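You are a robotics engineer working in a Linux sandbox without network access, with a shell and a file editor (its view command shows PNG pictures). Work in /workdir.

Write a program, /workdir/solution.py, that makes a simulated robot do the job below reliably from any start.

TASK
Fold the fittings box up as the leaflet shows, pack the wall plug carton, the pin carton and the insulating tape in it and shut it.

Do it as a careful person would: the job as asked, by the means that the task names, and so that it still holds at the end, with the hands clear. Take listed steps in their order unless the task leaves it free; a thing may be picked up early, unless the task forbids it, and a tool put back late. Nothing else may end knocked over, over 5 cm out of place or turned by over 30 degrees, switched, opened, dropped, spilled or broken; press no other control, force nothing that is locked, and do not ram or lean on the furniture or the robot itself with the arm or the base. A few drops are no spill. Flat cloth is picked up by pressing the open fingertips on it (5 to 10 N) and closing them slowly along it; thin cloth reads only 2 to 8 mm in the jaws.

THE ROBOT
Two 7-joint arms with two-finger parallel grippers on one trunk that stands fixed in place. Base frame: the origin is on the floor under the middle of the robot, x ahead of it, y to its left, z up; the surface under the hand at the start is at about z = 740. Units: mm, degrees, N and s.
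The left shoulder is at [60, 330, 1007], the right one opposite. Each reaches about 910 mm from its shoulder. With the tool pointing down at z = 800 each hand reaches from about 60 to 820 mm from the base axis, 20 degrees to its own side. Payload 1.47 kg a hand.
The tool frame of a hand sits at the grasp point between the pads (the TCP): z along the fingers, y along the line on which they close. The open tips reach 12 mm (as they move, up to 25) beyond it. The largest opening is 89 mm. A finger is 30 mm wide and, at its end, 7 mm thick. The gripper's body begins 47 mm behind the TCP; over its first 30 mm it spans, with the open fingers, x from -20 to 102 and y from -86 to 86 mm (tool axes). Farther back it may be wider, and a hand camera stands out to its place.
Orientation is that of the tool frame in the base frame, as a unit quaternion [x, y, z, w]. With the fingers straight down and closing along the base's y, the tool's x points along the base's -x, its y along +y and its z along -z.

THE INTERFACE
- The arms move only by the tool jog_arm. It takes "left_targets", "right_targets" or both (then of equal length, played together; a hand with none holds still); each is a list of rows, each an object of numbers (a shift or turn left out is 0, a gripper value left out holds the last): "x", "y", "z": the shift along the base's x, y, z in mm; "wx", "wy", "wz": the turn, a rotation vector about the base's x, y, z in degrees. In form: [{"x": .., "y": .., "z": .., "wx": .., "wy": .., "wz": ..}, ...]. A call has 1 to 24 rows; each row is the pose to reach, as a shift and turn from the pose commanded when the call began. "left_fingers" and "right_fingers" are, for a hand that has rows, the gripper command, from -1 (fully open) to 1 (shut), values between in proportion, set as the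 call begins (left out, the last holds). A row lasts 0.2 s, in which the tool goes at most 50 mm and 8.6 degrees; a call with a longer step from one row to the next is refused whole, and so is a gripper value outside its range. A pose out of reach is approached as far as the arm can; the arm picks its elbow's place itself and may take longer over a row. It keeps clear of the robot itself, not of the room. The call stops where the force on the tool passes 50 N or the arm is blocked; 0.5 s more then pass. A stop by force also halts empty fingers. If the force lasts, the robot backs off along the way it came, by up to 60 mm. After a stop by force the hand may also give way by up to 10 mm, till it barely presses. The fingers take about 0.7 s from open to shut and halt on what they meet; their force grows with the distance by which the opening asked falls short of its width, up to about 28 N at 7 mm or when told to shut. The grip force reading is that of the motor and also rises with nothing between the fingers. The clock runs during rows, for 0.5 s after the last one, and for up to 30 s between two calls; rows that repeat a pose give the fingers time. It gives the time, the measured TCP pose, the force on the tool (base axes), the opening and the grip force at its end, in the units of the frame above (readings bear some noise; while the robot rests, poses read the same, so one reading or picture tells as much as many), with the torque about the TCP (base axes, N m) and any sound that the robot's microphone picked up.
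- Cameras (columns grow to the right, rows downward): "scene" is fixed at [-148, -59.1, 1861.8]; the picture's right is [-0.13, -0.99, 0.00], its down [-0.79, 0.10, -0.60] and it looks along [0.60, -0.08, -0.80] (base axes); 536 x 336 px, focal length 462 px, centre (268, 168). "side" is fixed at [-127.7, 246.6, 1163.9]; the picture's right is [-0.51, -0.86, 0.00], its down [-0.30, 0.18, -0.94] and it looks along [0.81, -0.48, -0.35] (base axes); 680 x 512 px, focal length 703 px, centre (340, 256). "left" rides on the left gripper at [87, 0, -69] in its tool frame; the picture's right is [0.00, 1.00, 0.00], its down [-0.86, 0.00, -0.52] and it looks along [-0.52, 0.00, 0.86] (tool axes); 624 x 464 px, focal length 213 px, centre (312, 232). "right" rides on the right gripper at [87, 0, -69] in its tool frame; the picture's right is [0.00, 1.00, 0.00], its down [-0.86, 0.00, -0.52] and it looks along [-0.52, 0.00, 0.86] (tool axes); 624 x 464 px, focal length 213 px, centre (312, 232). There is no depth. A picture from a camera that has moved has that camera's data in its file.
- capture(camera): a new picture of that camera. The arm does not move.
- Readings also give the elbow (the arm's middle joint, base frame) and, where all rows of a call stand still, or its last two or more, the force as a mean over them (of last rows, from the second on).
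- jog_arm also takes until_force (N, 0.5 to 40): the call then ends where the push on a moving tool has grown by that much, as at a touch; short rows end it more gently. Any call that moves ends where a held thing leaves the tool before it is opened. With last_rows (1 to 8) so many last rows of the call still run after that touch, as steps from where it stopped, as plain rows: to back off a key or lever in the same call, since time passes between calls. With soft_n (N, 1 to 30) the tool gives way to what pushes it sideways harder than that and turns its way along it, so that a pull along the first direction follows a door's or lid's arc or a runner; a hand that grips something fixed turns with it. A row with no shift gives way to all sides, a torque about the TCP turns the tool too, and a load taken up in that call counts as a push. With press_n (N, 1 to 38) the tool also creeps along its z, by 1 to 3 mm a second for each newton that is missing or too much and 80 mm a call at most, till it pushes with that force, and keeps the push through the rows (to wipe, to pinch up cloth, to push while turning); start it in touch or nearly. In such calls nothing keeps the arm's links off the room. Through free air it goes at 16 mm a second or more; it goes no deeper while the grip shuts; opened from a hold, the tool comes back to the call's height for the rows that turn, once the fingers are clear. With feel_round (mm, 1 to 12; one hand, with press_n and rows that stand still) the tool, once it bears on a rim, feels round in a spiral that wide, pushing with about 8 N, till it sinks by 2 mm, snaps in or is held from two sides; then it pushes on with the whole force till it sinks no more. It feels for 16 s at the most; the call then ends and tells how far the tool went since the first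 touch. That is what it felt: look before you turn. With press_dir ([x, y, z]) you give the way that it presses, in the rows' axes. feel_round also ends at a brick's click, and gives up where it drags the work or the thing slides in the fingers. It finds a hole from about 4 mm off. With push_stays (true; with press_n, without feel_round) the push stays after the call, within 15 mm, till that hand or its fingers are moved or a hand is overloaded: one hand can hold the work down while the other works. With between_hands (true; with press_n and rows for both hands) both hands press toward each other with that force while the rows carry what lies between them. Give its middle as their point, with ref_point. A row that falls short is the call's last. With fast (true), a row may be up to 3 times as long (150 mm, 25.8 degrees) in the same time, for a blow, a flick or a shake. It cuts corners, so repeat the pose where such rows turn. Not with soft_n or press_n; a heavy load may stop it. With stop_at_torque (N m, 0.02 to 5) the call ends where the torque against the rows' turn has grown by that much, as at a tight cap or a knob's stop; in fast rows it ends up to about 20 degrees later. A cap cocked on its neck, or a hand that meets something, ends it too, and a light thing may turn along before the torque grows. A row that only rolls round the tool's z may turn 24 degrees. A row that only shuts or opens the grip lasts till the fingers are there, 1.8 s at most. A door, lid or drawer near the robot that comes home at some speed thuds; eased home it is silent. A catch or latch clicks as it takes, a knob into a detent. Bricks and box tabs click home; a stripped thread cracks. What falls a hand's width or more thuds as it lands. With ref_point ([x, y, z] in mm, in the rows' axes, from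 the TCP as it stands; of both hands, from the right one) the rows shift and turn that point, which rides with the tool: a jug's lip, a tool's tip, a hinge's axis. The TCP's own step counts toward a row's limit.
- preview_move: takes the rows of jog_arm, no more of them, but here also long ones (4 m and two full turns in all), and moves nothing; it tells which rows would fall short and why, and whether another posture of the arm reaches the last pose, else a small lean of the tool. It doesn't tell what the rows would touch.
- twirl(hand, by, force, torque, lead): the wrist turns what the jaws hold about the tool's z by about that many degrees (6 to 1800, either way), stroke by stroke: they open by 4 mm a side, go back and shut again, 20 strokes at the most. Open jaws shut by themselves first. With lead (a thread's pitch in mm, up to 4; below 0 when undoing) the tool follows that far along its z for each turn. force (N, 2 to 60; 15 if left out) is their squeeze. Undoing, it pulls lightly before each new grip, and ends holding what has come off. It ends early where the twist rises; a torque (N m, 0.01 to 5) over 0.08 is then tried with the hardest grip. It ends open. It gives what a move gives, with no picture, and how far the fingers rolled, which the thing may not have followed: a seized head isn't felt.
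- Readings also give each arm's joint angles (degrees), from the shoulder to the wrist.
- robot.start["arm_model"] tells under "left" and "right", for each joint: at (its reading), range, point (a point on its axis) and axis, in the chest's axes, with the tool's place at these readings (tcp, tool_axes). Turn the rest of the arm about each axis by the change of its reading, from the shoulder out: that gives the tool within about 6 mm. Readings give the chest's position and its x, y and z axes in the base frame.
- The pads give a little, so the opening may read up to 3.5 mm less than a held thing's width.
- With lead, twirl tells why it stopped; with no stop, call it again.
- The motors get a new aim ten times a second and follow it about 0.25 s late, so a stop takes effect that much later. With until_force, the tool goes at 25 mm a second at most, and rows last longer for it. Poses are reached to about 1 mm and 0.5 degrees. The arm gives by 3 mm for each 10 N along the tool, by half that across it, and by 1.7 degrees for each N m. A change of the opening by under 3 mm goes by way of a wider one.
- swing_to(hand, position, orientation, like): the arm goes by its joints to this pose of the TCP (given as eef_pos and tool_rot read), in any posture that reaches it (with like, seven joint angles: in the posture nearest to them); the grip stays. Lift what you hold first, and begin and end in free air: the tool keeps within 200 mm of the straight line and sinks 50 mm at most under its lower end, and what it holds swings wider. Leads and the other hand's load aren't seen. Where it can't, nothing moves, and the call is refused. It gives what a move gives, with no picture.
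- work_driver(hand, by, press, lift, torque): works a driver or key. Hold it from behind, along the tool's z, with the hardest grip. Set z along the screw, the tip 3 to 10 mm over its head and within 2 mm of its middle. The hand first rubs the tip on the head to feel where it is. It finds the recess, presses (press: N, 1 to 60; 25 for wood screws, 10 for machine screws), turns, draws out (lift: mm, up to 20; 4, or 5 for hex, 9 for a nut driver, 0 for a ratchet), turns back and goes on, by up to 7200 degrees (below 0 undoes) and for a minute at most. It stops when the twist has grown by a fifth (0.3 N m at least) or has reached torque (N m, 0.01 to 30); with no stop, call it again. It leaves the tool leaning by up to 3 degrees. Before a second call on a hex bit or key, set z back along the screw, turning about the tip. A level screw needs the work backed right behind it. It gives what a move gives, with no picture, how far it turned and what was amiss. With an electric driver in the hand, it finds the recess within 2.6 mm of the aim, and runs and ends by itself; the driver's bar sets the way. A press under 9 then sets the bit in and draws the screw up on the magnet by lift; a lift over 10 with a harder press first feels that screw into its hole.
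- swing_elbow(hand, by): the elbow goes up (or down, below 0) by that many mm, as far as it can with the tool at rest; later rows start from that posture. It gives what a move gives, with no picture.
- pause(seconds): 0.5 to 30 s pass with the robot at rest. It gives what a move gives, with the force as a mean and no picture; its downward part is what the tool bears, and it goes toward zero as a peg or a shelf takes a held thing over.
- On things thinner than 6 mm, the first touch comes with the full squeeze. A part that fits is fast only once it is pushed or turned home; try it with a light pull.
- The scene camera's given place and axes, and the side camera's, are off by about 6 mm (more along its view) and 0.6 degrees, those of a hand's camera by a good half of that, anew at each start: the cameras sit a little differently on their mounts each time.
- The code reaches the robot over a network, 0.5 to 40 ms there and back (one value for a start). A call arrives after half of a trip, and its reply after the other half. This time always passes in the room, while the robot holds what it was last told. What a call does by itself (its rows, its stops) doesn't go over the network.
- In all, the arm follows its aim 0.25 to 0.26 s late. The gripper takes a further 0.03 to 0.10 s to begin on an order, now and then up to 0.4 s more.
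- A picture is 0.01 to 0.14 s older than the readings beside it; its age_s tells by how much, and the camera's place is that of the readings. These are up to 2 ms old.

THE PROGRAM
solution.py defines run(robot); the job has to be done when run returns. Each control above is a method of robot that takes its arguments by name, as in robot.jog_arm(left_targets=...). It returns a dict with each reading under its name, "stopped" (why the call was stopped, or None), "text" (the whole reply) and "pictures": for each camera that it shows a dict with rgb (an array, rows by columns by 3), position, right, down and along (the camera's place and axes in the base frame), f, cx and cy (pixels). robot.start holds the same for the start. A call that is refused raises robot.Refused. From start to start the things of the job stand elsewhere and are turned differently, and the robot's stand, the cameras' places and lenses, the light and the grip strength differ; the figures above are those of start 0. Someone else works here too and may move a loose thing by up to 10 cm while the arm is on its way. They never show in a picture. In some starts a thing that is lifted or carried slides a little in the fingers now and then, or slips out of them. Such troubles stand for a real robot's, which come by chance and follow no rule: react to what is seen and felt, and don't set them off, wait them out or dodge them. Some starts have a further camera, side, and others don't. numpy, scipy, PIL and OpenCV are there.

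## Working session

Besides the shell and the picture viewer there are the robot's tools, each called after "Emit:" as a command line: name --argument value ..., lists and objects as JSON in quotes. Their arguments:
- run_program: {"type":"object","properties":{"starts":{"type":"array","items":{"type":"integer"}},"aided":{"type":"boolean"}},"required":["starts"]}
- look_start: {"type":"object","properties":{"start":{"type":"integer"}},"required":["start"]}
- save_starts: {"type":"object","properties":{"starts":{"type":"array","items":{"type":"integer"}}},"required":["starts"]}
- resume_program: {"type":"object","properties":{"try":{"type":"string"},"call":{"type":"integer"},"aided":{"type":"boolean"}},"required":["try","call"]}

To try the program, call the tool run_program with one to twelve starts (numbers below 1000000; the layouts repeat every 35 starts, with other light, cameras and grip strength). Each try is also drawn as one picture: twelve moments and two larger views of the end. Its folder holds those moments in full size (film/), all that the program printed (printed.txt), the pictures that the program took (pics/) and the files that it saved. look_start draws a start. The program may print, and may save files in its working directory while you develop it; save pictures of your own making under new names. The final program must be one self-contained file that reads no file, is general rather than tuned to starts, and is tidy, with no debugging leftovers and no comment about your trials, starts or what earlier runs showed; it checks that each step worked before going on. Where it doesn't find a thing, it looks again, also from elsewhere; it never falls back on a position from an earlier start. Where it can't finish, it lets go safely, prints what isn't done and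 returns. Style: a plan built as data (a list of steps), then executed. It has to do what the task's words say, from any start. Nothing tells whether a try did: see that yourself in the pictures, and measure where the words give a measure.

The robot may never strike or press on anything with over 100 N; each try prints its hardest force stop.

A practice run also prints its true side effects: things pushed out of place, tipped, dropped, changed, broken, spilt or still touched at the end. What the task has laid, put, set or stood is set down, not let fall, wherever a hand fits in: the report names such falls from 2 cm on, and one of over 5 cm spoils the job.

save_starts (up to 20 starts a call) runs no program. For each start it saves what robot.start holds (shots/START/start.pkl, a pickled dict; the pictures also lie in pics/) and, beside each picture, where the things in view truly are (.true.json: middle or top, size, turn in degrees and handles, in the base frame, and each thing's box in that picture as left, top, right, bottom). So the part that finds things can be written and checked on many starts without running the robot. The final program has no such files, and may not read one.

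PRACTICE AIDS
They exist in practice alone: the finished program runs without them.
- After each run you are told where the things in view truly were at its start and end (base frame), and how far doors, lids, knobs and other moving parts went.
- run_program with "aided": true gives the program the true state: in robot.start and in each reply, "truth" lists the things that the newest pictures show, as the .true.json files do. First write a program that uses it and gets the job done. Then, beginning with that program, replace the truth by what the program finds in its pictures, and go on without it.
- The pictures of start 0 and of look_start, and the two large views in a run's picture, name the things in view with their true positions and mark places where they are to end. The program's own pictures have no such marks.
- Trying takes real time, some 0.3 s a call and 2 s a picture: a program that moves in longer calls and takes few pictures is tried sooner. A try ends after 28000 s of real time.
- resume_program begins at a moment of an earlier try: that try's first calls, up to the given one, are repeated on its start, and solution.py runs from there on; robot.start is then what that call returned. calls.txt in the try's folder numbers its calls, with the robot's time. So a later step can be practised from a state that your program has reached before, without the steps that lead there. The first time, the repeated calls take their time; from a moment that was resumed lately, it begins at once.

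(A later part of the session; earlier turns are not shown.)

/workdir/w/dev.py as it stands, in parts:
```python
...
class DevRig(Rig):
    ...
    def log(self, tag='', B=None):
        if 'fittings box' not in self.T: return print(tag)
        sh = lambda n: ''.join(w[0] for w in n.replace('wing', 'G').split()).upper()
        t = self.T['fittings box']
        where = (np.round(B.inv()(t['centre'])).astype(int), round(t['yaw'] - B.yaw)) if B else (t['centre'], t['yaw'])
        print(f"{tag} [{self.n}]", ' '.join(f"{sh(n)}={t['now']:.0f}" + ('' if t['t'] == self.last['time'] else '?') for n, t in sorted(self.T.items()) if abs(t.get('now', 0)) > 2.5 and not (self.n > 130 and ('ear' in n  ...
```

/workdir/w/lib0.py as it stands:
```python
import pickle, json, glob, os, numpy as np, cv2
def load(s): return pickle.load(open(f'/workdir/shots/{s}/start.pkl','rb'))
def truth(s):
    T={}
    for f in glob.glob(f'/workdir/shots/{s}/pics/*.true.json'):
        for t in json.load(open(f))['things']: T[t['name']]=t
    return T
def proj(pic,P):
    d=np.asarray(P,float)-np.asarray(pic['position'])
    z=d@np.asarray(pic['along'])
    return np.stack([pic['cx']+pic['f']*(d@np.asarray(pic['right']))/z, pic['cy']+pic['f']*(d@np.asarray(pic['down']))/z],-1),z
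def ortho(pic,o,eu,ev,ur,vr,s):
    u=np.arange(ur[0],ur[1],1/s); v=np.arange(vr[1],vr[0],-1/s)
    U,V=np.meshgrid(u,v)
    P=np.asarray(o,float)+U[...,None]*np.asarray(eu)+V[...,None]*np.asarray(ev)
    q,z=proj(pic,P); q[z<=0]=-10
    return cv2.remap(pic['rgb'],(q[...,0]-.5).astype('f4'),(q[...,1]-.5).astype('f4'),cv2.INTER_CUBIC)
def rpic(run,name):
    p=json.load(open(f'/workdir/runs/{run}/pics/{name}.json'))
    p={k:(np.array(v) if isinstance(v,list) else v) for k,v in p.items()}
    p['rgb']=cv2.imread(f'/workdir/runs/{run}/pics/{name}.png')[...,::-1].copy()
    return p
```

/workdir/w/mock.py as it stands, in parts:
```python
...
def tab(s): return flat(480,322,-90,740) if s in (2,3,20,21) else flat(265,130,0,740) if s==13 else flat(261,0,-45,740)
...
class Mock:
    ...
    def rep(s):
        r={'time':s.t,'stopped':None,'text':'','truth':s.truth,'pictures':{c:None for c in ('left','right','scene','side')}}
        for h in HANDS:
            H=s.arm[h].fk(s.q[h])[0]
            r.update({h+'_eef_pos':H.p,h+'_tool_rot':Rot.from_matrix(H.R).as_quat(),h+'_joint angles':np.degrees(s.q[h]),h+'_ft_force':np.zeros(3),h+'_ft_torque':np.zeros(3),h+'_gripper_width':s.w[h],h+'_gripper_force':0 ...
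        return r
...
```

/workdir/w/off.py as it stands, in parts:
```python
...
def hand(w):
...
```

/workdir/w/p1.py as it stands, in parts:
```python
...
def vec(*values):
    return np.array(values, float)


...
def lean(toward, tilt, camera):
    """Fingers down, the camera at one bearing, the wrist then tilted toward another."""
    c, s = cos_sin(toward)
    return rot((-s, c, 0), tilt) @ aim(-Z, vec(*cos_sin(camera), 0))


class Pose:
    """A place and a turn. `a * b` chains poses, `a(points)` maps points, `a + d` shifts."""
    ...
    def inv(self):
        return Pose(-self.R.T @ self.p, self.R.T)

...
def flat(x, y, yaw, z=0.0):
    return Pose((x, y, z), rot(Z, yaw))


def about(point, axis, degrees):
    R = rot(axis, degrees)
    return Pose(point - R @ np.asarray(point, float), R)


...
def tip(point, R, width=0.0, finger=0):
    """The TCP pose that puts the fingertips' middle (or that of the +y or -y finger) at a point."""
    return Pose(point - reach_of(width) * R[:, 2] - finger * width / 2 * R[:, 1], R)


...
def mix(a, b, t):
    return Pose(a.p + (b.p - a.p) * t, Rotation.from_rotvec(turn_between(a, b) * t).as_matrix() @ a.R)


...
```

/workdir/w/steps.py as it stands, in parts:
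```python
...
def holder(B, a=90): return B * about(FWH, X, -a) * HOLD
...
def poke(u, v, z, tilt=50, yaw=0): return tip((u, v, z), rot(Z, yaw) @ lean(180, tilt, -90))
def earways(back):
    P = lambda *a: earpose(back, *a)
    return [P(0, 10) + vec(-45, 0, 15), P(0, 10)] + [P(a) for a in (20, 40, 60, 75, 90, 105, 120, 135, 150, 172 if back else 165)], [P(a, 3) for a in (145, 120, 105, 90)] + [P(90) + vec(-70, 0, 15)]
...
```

View /workdir/w/a.png

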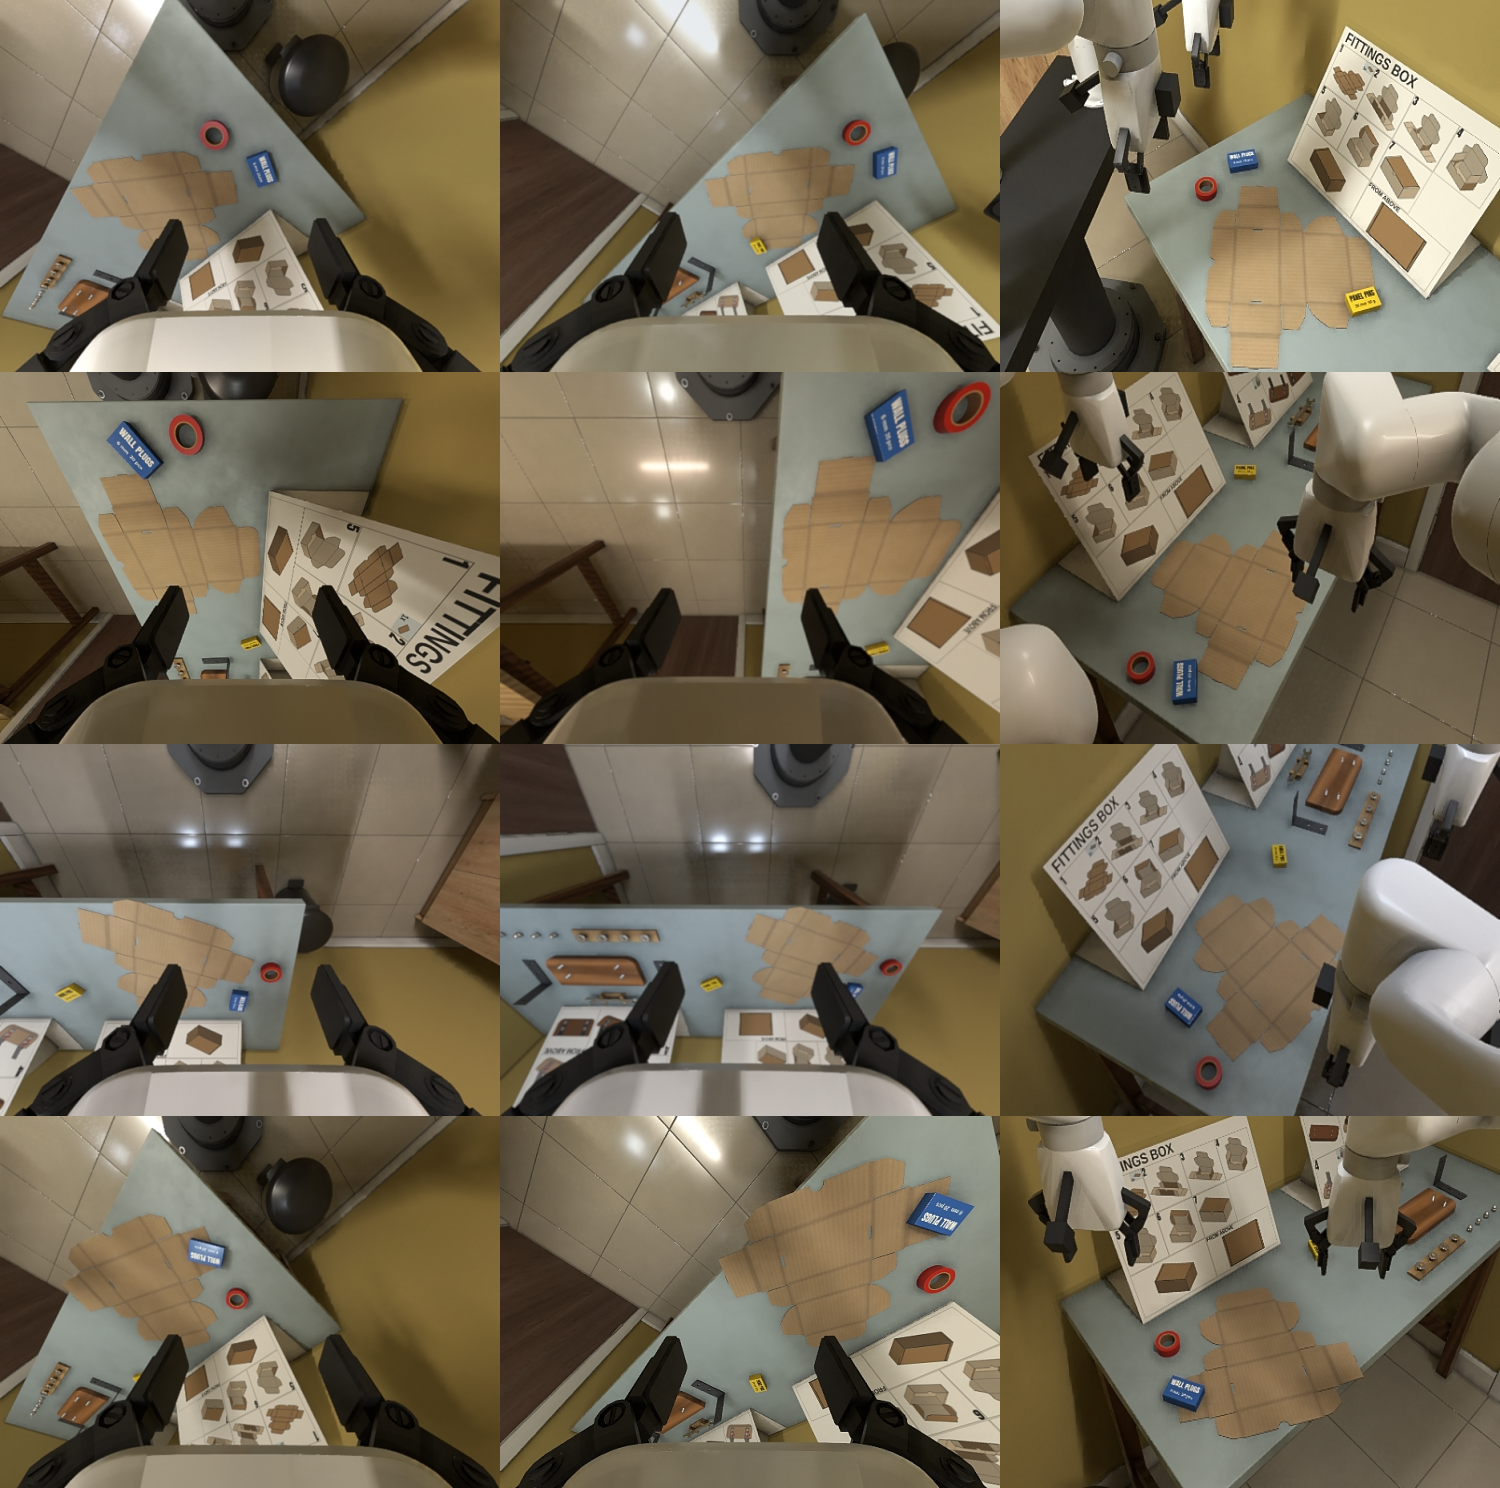

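```bash
cd /workdir/w
cat > v4.py <<'E'
exec(open('/workdir/w/mock.py').read())
for n in range(35):
    T=truth(n); Tb=tab(n); out=[]
    for k in ('fittings box','wall plug carton','insulating tape','pin carton'):
        t=T[k]; p=Tb.inv()(t['centre']); out.append(f"{p[0]:4.0f},{p[1]:3.0f},{(t['yaw']-Tb.yaw+90)%180-90:3.0f}")
    t=T['pin carton']; I=flat(*t['centre'][:2],t['yaw'],740); sh=vec(60,-330,1007)
    best=min(np.linalg.norm((I*flat(0,0,k)*tip((-8,0,7),lean(180,55,0),36))(0,0,-247)-sh) for k in (0,90,180,270))
    print(n,' | '.join(out), round(np.linalg.norm((I.p-sh)[:2])), round(best))
E
python3 v4.py
```

```text
0  390, 78,-15 |   69,246,-12 |  122,152,-57 |  579,194,-75 750 585
1  361, 83,  2 |  129,172, 64 |  150,286, 31 |  616,255, 71 820 620
2  310,104, -1 |  112,309, -9 |   47,192,-11 |  564,313, 49 738 598
3  304,137, 13 |    4,294, -6 |   61,145, 18 |  526,233, 69 665 497
4  303,107, 16 |   71,296, 69 |   63,196, 62 |  554,346,-63 858 678
5  299,158,-38 |   74,281, 66 |   88,165, 87 |  486,278, 68 763 548
6  331,109,-21 |  101,346,-27 |   95,168, 32 |  634,181,-11 777 608
7  196,121,-36 |  141,295, 86 |   16,207, 57 |  538,288,-47 800 588
8  360,107,-32 |  168,292, 89 |   42,267, -2 |  540,312, 81 821 627
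9  247,129,-39 |  113,331, -8 |  -13,369,-35 |  611,204,-13 778 597
10  424,110, 19 |  197,226, 79 |   99,253, 36 |  682,182,-55 812 596
11  315, 47,  6 |  157,280,-24 |  126,180, 61 |  665,200, 78 813 642
12  284, 79,-37 |   49,240, -1 |   49, 24,-58 |  534,228,-26 749 535
13  291,132,  5 |   68,160, 35 |   46,249, 33 |  608,351,-61 1148 936
14  288, 74,-21 |   47, 45, 84 |   75,262, 55 |  600,278, 83 828 651
15  322, 91,-28 |  141,212,-19 |   32,285, 15 |  586,186,-44 748 530
16  264,101,-11 |   71,240,-41 |   39,333,-60 |  570,330,-60 852 662
17  281,151,-21 |   33,153, -2 |   87,319, 13 |  540,255,-53 774 569
18  238, 90, -3 |   63,346, 47 |   60,220, 88 |  559,317, 58 836 616
19  337, 56, 21 |  120,169, 81 |  110,285,-32 |  662,190, 55 803 588
20  377,123,-21 |  228,290, 79 |  146,182,-60 |  674,256, 28 676 502
21  348,116, -0 |   98,265,-46 |  113,157, 84 |  595,250,-27 672 504
22  367,107, 26 |  107,252,-11 |  126,140, 50 |  531,254,-27 768 552
23  213,138, 18 |  131,332,-62 |   30,359, 83 |  508,317, 33 809 620
24  321, 89,-17 |   90, 39, 68 |   54,309,-83 |  585,173, 23 738 549
25  409, 69,-23 |  272,257, 89 |  177,104, 68 |  565,190, 59 738 523
26  450, 79,  4 |  243,262,-74 |  250,168, 67 |  594,225, -3 783 624
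27  293, 99, -6 |  105,264,  1 |   28,383, 36 |  568,302, 76 828 629
28  274,124,-16 |   62,394,-31 |   41,240, 13 |  498,240, 51 738 521
29  227,103,-26 |   74,182,-60 |  111,302,-52 |  575,293, 63 825 609
30  340, 83,-29 |   95, 76,-76 |  190,190,  8 |  655,205,-84 809 658
31  300,184, 35 |   62,424,-25 |   48,311, 40 |  610,175,-22 756 559
32  317,118, 12 |   98,296,-81 |   93,207,-69 |  625,233, 28 810 610
33  347, 93,-24 |  160,259,-22 |  139, 28,-49 |  579,158, 56 723 508
34  313, 47,-13 |  163,188, -4 |   56,274,-52 |  544,190, 45 724 508
```

```bash
cd /workdir/w; cat > v5.py <<'E'
exec(open('/workdir/w/mock.py').read()); exec(open('/workdir/w/steps.py').read())
def foot(way,w=0,zmax=25):
    pts=np.vstack(list(hand(w).values())); out=[]
    for a,b in zip(way,way[1:]):
        for t in np.linspace(0,1,6):
            q=mix(a,b,t)(pts); out.append(q[q[:,2]<zmax])
    q=np.vstack(out); return q.min(0).round(),q.max(0).round()
(bi, bo), (fi, fo) = earways(1), earways(0)
print('back',foot(bi+bo)); print('front',foot(fi+fo)); print('between',foot([bo[-1],fi[0]]))
N = lambda u, v, z: poke(u, v, z, 58, -20)
print('nudge',foot([fo[-1],N(-150, 90, 30), N(-74, 90, 24), N(-66, 70, 26), N(-66, 63, 26),N(-74, 90, 24), N(-160, 90, 30)]))
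P=rollpose
print('roll',foot([P(-215,110,52,0),P(-215,12,52,0),P(-176,12,52,0),P(-168,28,52,0)]))
print('roll',foot([P(-205,110,52,0),P(-205,12,52,0),P(-176,12,52,0),P(-168,28,52,0)]))
print('roll45',foot([P(-205,110,42,0),P(-205,12,42,0),P(-200,12,42,0)]))
print('holder',foot([holder(Pose())]*2,0,60))
Pp = tip((-77.5, 9, 16), lean(-90, 38, -90)); print('earpinch',foot([Pp,about((-78,-7,26),X,-38)*Pp],0,40))
RO = lean(180, 20, 0);print('drag',foot([tip((-20, 10, 0), RO, 44.4)]*2,44))
E
python3 v5.py; tail -60 ../runs/034*/printed.txt | cut -c1-170; cat ../runs/034*/calls.txt | head -5; ls ../runs/034*/pics | head -20
```

```text
back (array([-233.,  -27.,   10.]), array([-44., 131.,  25.]))
front (array([-199.,  -90.,    8.]), array([-49.,   3.,  25.]))
between (array([-232.,  -90.,   23.]), array([-158.,   42.,   25.]))
nudge (array([-252.,  -42.,   14.]), array([-62., 147.,  25.]))
roll (array([-315.,  -27.,    6.]), array([-168.,   27.,   25.]))
roll (array([-305.,  -27.,    6.]), array([-168.,   27.,   25.]))
roll45 (array([-283.,  -15.,    7.]), array([-195.,   15.,   25.]))
holder (array([ 31., -61.,  24.]), array([ 69., -37.,  60.]))
earpinch (array([ -96., -152.,    6.]), array([-59.,  21.,  40.]))
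drag (array([-45., -24.,  -5.]), array([-6., 44., 25.]))
== leftears call 26
in [ 48  37 -12 112 134  32 125] [30] BW=69 FW=88 LBE=166 | [-1  0  3] 0 2 F [-1  0  0] [0 0 1] w 0.0 2.0
rest [32] BW=69 FW=88 LBE=96 | [-1  0  3] 0 1 F [ 1 -1  0] [0 0 1] w 0.0 2.0
in [ 50  33  -8 114 112  24 139] [34] BW=69 FW=88 LBE=96 LFE=165 | [-1 -1  3] 0 1 F [0 0 0] [ 0 -1 -1] w 0.0 2.0
rest [36] BW=69 FW=88 LBE=96 LFE=96 | [-1  0  3] 0 1 F [ 0  0 -1] [1 1 1] w 0.0 2.0
nudge [38] BW=87 FW=89 LBE=96 LFE=96 LLG=-3 L=-8 | [ 4 -1  2] -1 1 F [1 6 2] [-1 -5  0] w 0.0 2.0
nudged [40] BW=77 FW=88 LBE=96 LFE=96 L=-8? | [-1  0  3] 0 2 F [0 0 1] [ 0 -1  0] w 0.0 2.0
== earpinch call 41
  posture left [ 65.  28. -16. 106. -45.  42. -75.] cost 28
astride [ 63  38 -15 106 -50  36 -67] [45] BW=77 FW=88 LBE=96 LFE=96 | [0 1 3] 0 2 F [0 0 0] [0 1 0] w 23.9 2.0
pinched [46] BW=77 FW=88 LBE=90 LFE=90 | [0 0 3] 0 2 F [0 0 0] [0 0 1] w 2.4 2.0
0 [47] BW=77 FW=88 LBE=90 LFE=90 | [1 1 2] 0 1 F [-2  1  6] [ 1  0 -1] w 2.4 2.0
10 [48] BW=79 FW=87 LBE=91 LFE=91 | [1 1 3] 0 2 F [0 2 6] [-1 -1  2] w 2.4 2.0
20 [49] BW=82 FW=87 LBE=91 LFE=91 | [1 1 3] 0 2 F [1 2 5] [-1 -1  3] w 2.4 2.0
30 [50] BW=86 FW=88 LBE=91 LFE=91 | [1 0 2] 0 2 F [3 2 5] [-1 -2  1] w 2.4 2.0
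38 [51] BW=88 FW=88 LBE=90 LFE=90 | [ 1 -1  3] 0 2 F [4 4 4] [-2 -2  3] w 2.4 2.0
R open [55] BW=88 FW=88 LBE=90 LFE=90 L=-5 | [ 1 -6  3] 0 3 F [0 0 3] [0 0 0] w 2.4 25.0
moved [  19   37   19  100  -16   44 -144] [58] BW=88 FW=88 LBE=90 LFE=90 L=-5 | [ 1 -1  3] 0 2 F [1 0 3] [-1  0  0] w 2.4 25.0
== rightears call 58
in [  2  26   4 130  96  47 120] [62] BW=88 FW=88? LBE=90 LFE=90 L=-5? RBE=172 | [-2  2  2] 1 1 F [1 1 3] [0 0 0] w 2.4 0.1
rest [64] BW=88 FW=87 LBE=90 LFE=90 L=-5? RBE=171? | [-1  1  2] 1 1 F [1 1 2] [0 0 0] w 2.4 0.1
in [  6  19   4 136  83  41 126] [66] BW=88 FW=87 LBE=91 LFE=91 L=-5? RBE=99 RFE=160 | [-2 -1  2] 0 1 F [-1  1  3] [ 0 -1  0] w 2.4 0.1
rest [68] BW=88 FW=87 LBE=90 LFE=91 L=-5? RBE=99? RFE=159? | [-1 -1  2] 0 1 F [0 1 4] [0 0 1] w 2.4 0.1
== rightroll call 69
  posture right [ 47.  27. -73. 132.  73.  87. 122.] cost 77
tilted [73] BW=88 FW=87 LBE=90 LFE=90 LOW=9 L=-7 RBE=99? RFE=159? | [ 0  1 14] 0 9 F [-1  0  2] [ 0 -1  1] w 2.4 0.1
under [75] BW=88 FW=86 LBE=90 LFE=90 L=-7? RBE=99? RFE=159? RIW=8 ROW=19 RWT=8 | [0 2 2] 0 1 F [0 0 3] [ 0 -1  0] w 2.4 0.1
raised [ 59  26 -66 135  81  70 128] [76] BW=88 FW=86? LBE=90 LFE=90 L=-7? RBE=99? RFE=159? RIW=6 ROW=56 RWT=7 | [0 2 2] 0 1 F [1 0 0] [0 0 0] w 2.4 0.1
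mid [78] BW=88? FW=86? LBE=90 LFE=90 L=-7? RBE=99 RFE=92 RIW=3 ROW=86 RWT=4 | [0 2 1] 0 1 F [ 0 -1  0] [-1 -1  0] w 2.4 39.9
wall up [79] BW=88? FW=86? LBE=91 LFE=92 L=-7? RBE=103 RFE=97 RIW=9 ROW=91 RWT=65 | [-2  3  1] -1 0 F [2 2 0] [ 1 -2  2] w 2.4 40.4
15 [80] BW=88? FW=86 LBE=90 LFE=90 L=-7? RBE=97 RFE=92 RIW=25 ROW=90 RWT=98 | [0 2 1] 0 0 F [-1  0  1] [0 0 1] w 2.4 40.0
over [ 86  48 -68 121  58  54 174] [81] BW=88 FW=86 LBE=90 LFE=90 L=-7? RBE=94 RFE=92 RIW=37 ROW=90 RWT=102 | [0 2 1] 0 0 F [ 0 -1  0] [-1 -1  2] w 2.4 40.0
20 [84] BW=88? FW=86 LBE=90 LFE=90 L=-7? RBE=93 RFE=91 RIW=59 ROW=90 RWT=102 | [1 2 1] 0 0 F [-1 -1  1] [1 1 1] w 2.4 20.1
shut [86] BW=88? FW=86? LBE=90 LFE=90 L=-7? RBE=90 RFE=90 RIW=107 ROW=90 RWT=73 | [0 3 1] 0 0 F [0 0 1] [0 0 2] w 2.4 6.4
open [88] BW=88? FW=86? LBE=90 LFE=90 L=-7? RBE=89 RFE=89 RIW=98 ROW=90 RWT=81 | [0 3 1] 0 0 F [0 0 0] [0 1 0] w 2.4 20.5
  TXT heard: click
ridge [91] BW=88? FW=86? LBE=90 LFE=89 L=-7? RBE=89 RFE=89 RIW=82 ROW=90 RWT=97 | [0 3 1] 1 0 F [1 0 0] [-6  1 16] w 2.4 0.0
off [92] BW=88? FW=86? LBE=90 LFE=89 L=-7? RBE=89 RFE=89 RIW=82 ROW=90 RWT=97 | [0 3 1] 1 0 F [0 0 0] [-1  0  0] w 2.4 0.0
wall held [95] BW=88? FW=86? LBE=90 LFE=89 L=-7? RBE=89 RFE=89 RIW=84 ROW=90 RWT=96 | [0 0 1] 0 0 F [-1  0  1] [0 0 0] w 2.4 6.6
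L open [98] BW=87 FW=86 LBE=90? LFE=89? RBE=89 RFE=89 RIW=84 ROW=90 RWT=96 | [1 2 1] 1 0 F [0 1 0] [0 0 1] w 23.9 6.6
moved [ 68  48 -63 111  54  56 138] [101] BW=87 FW=86 LBE=90? LFE=89? RBE=89 RFE=89 RIW=84 ROW=90 RWT=96 | [0 0 1] 0 0 F [ 0 -2  0] [-2 -1  4] w 23.9 6.6
== leftroll call 101
  posture left [-28.  27.  32. 137. -90. -35. -65.] cost 198
tilted [105] BW=87 FW=86 LBE=90? LFE=89? RBE=89 RFE=89 RIW=84 ROW=90 RWT=96 | [ 1  0 14] 0 9 F [0 0 0] [0 0 0] w 0.0 6.6
under [107] BW=87 FW=85 LBE=90? LFE=89? LIW=8 LOW=18 LWT=9 RBE=90 RFE=90 RIW=84 ROW=90 RWT=96 | [-1  0  3] 0 1 F [ 0  0 -1] [0 0 0] w 0.0 6.6
raised [-31  45  51 128 -78  -7 -76] [108] BW=87? FW=85? LBE=90? LFE=89 LIW=4 LOW=57 LWT=5 RBE=90 RFE=90 RIW=84 ROW=90 RWT=96 | [-1  0  2] 0 1 F [0 0 1] [ 0 -1  1] w 0.0 
mid [110] BW=87? FW=85? LBE=90 LFE=89 LIW=3 LOW=86 LWT=4 RBE=89 RFE=89 RIW=84 ROW=90 RWT=96 | [0 0 2] 0 0 F [0 0 0] [-1 -1  0] w 40.0 6.6
wall up [111] BW=87? FW=85? LBE=118 LFE=108 LIW=8 LOW=92 LWT=65 RBE=89 RFE=89 RIW=84 ROW=90 RWT=96 | [0 1 1] 0 0 F [0 2 2] [ 0 -1  0] w 40.4 6.6
15 [112] BW=87? FW=85? LBE=95 LFE=93 LIW=33 LOW=89 LWT=92 RBE=89 RFE=89 RIW=84 ROW=90 RWT=96 | [0 0 1] 0 0 F [-1  1  1] [0 0 1] w 39.8 6.6
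over [  4  56  52  86 -49  62 -92] [113] BW=87? FW=85? LBE=92 LFE=94 LIW=44 LOW=91 LWT=97 RBE=89 RFE=89 RIW=84 ROW=90 RWT=96 | [0 0 1] 0 0 F [0 0 2] [ 1 -1  0] w 39.8 6.6
20 [116] BW=87? FW=85? LBE=89 LFE=89 LIW=65 LOW=89 LWT=97 RBE=89 RFE=89 RIW=84 ROW=90 RWT=96 | [-1  0  1] 0 0 F [ 0 -1  0] [0 1 0] w 20.0 6.6
shut [118] BW=87? FW=85? LBE=90 LFE=90 LIW=106 LOW=90 LWT=74 RBE=89 RFE=89 RIW=84 ROW=90 RWT=96 | [-1  0  1] 0 0 F [ 0 -2  0] [0 2 0] w 5.9 6.6
open [120] BW=87? FW=85? LBE=89 LFE=89 LIW=100 LOW=90 LWT=79 RBE=89 RFE=89 RIW=84 ROW=90 RWT=96 | [0 0 1] 0 0 F [0 0 0] [0 0 0] w 20.6 6.6
  TXT heard: click
ridge [123] BW=87? FW=85? LBE=91 LFE=91 LIW=89 LOW=91 LWT=90 RBE=89 RFE=89 RIW=84 ROW=90 RWT=96 | [0 0 1] 0 0 F [-3  1 12] [0 0 1] w 0.1 6.6
off [124] BW=87? FW=85? LBE=89 LFE=89 LIW=89 LOW=89 LWT=90 RBE=89 RFE=89 RIW=84 ROW=90 RWT=96 | [0 0 1] 0 0 F [0 0 0] [0 0 0] w 0.1 6.6
free [130] BW=86? FW=85? LBE=89? LFE=89? LIW=89 LOW=89? LWT=90 RBE=89 RFE=89 RIW=84 ROW=89 RWT=95 | [0 0 1] 0 0 F [0 0 0] [0 0 0] w 0.1 24.5
== end call 130
1 4.3 s swing_to
2 7.6 s swing_to
3 8.9 s jog_arm
4 10.0 s jog_arm
5 12.2 s jog_arm
041_left.json
041_left.png
046_left.json
046_left.png
052_left.json
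052_left.png
054_left.json
054_left.png
060_left.json
060_left.png
072_left.json
072_left.png
075_left.json
075_left.png
081_right.json
081_right.png
086_right.json
086_right.png
095_right.json
095_right.png
```

```bash
cd /workdir/w; cat > v6.py <<'E'
exec(open('/workdir/w/mock.py').read())
from lib0 import proj
import matplotlib; matplotlib.use('Agg'); import matplotlib.pyplot as plt
rows={}
def chroma(rgb):
    l=np.log(cv2.GaussianBlur(rgb,(0,0),.8).astype('f4')+4); return np.dstack([l[...,0]-l[...,1],l[...,2]-l[...,1],l[...,1]])
def table_tint(C):
    s=C[:270:3,::3].reshape(-1,3); s=s[(s[:,2]>np.median(s[:,2])-.5)&(s[:,1]-s[:,0]<.6)]
    t=np.median(s[s[:,0]<np.percentile(s[:,0],10)],0)
    for _ in range(4): t=np.median(s[np.linalg.norm(s[:,:2]-t[:2],axis=1)<.07],0)
    return t
for n in range(35):
    st=load(n); T=truth(n); Tb=tab(n); b=T['fittings box']; B=flat(*b['centre'][:2],b['yaw'],742)
    for c in ('left','right'):
        pic=st['pictures'][c]; C=chroma(pic['rgb']); t0=table_tint(C)
        def samp(P):
            q,z=proj(pic,P); ok=(z>0)&(q[:,0]>2)&(q[:,0]<C.shape[1]-2)&(q[:,1]>2)&(q[:,1]<255); q=q[ok].astype(int); return C[q[:,1],q[:,0]]
        g=lambda a,b,c_,d,z=0: np.array([(x,y,z) for x in np.linspace(a,b,6) for y in np.linspace(c_,d,6)])
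        S={'table':samp(Tb(g(50,650,50,350))),'card':samp(B(g(-60,60,-60,150))),'floor':samp(Tb(g(100,600,-200,-60))),'wall':samp(Tb(g(-300,0,650,900))),'leaf':samp(Tb(g(170,500,420,600))),'wood':samp(Tb(g(780,950,170,230)))}
        for k,nm in (('plug','wall plug carton'),('pin','pin carton'),('tape','insulating tape')):
            t=T[nm]; I=flat(*t['centre'][:2],t['yaw'],t['centre'][2]+9)
            S[k]=samp(I(np.array([(22*math.cos(a),22*math.sin(a),0) for a in range(20)]) if k=='tape' else g(-25,25,-14,14)))
        for k,v in S.items(): rows.setdefault(k,[]).append(v-t0)
f,ax=plt.subplots(1,2,figsize=(14,7))
for k,col in dict(wall='olive',floor='gray',leaf='k',wood='saddlebrown',table='c',card='orange',plug='b',pin='y',tape='r').items():
    v=np.vstack(rows[k]); ax[0].plot(v[:,0],v[:,1],'.',ms=2,color=col); ax[1].plot(v[:,0]-v[:,1],v[:,2],'.',ms=2,color=col)
for a in ax: a.grid()
ax[0].set_xlim(-1.2,1.8); ax[0].set_ylim(-2.2,1); ax[1].set_xlim(-.4,1.4); ax[1].set_ylim(-1.6,.8)
plt.tight_layout(); plt.savefig('a.png',dpi=90)
E
python3 v6.py
```

```text
Traceback (most recent call last):
  File "/workdir/w/v6.py", line 3, in <module>
    import matplotlib; matplotlib.use('Agg'); import matplotlib.pyplot as plt
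    ^^^^^^^^^^^^^^^^^
ModuleNotFoundError: No module named 'matplotlib'
```

View /workdir/w/a.png

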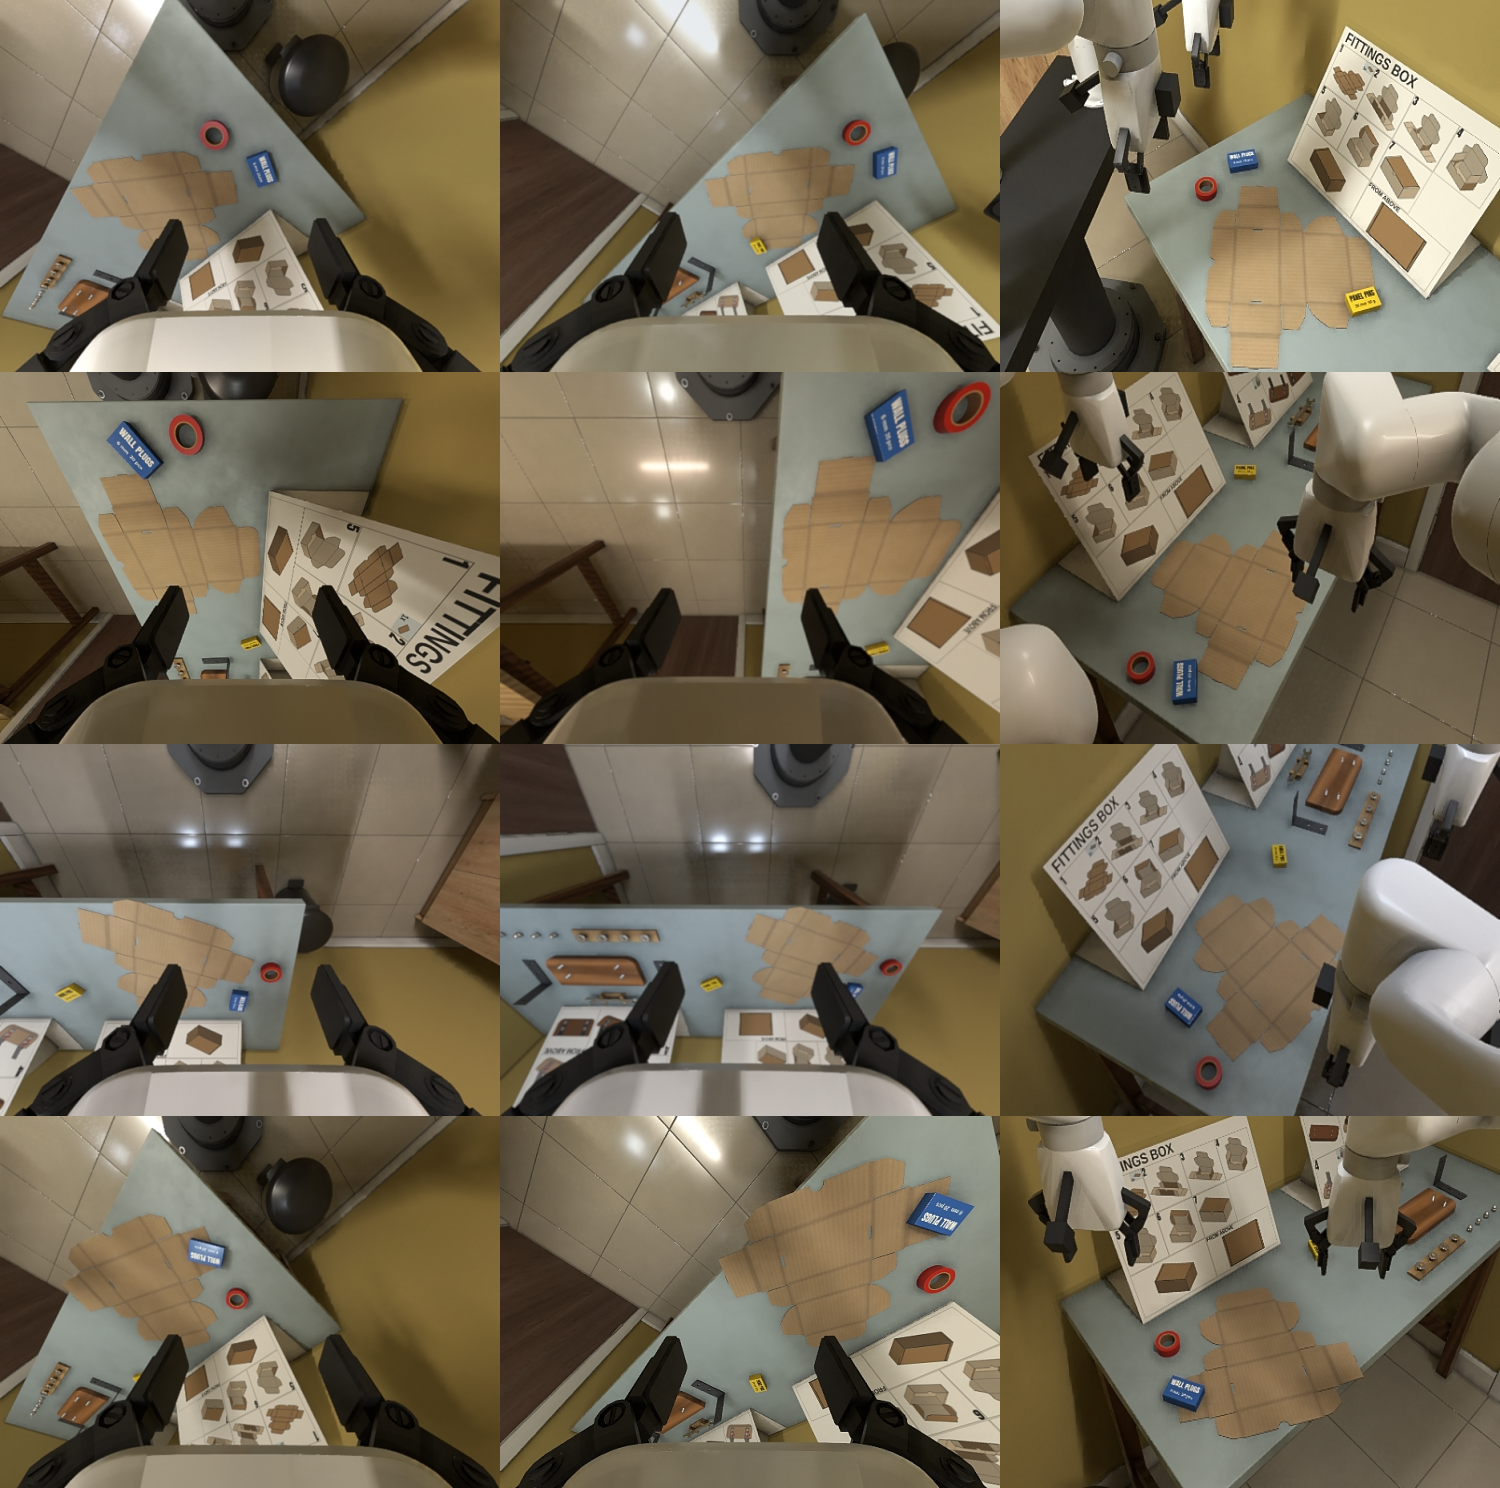

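```bash
cd /workdir/w; sed -i '/^import matplotlib/d; /^f,ax=plt/,$d' v6.py; cat >> v6.py <<'E'
def panel(xr,yr,fn,st):
    im=np.full((600,600,3),255,'u1'); P=lambda x,y:(int((x-xr[0])/(xr[1]-xr[0])*600),int((yr[1]-y)/(yr[1]-yr[0])*600))
    for x in np.arange(-3,3,st): cv2.line(im,P(x,-9),P(x,9),(220,)*3); cv2.putText(im,f'{x:.1f}',(P(x,0)[0],595),0,.35,(0,0,0)); cv2.line(im,P(-9,x),P(9,x),(220,)*3); cv2.putText(im,f'{x:.1f}',(0,P(0,x)[1]),0,.35,(0,0,0))
    for k,col in dict(wall=(0,128,128),floor=(150,150,150),leaf=(0,0,0),wood=(20,60,130),table=(255,220,0),card=(0,150,255),plug=(255,0,0),pin=(0,230,230),tape=(0,0,255)).items():
        for v in np.vstack(rows[k]): cv2.circle(im,P(*fn(v)),1,col,-1)
    return im
cv2.imwrite('a.png',np.hstack([panel((-1.2,1.8),(-2.2,1),lambda v:v[:2],.4),panel((-.4,1.2),(-1.6,.8),lambda v:(v[0]-v[1],v[2]),.2)]))
E
python3 v6.py && echo ok
```

```text
ok
```

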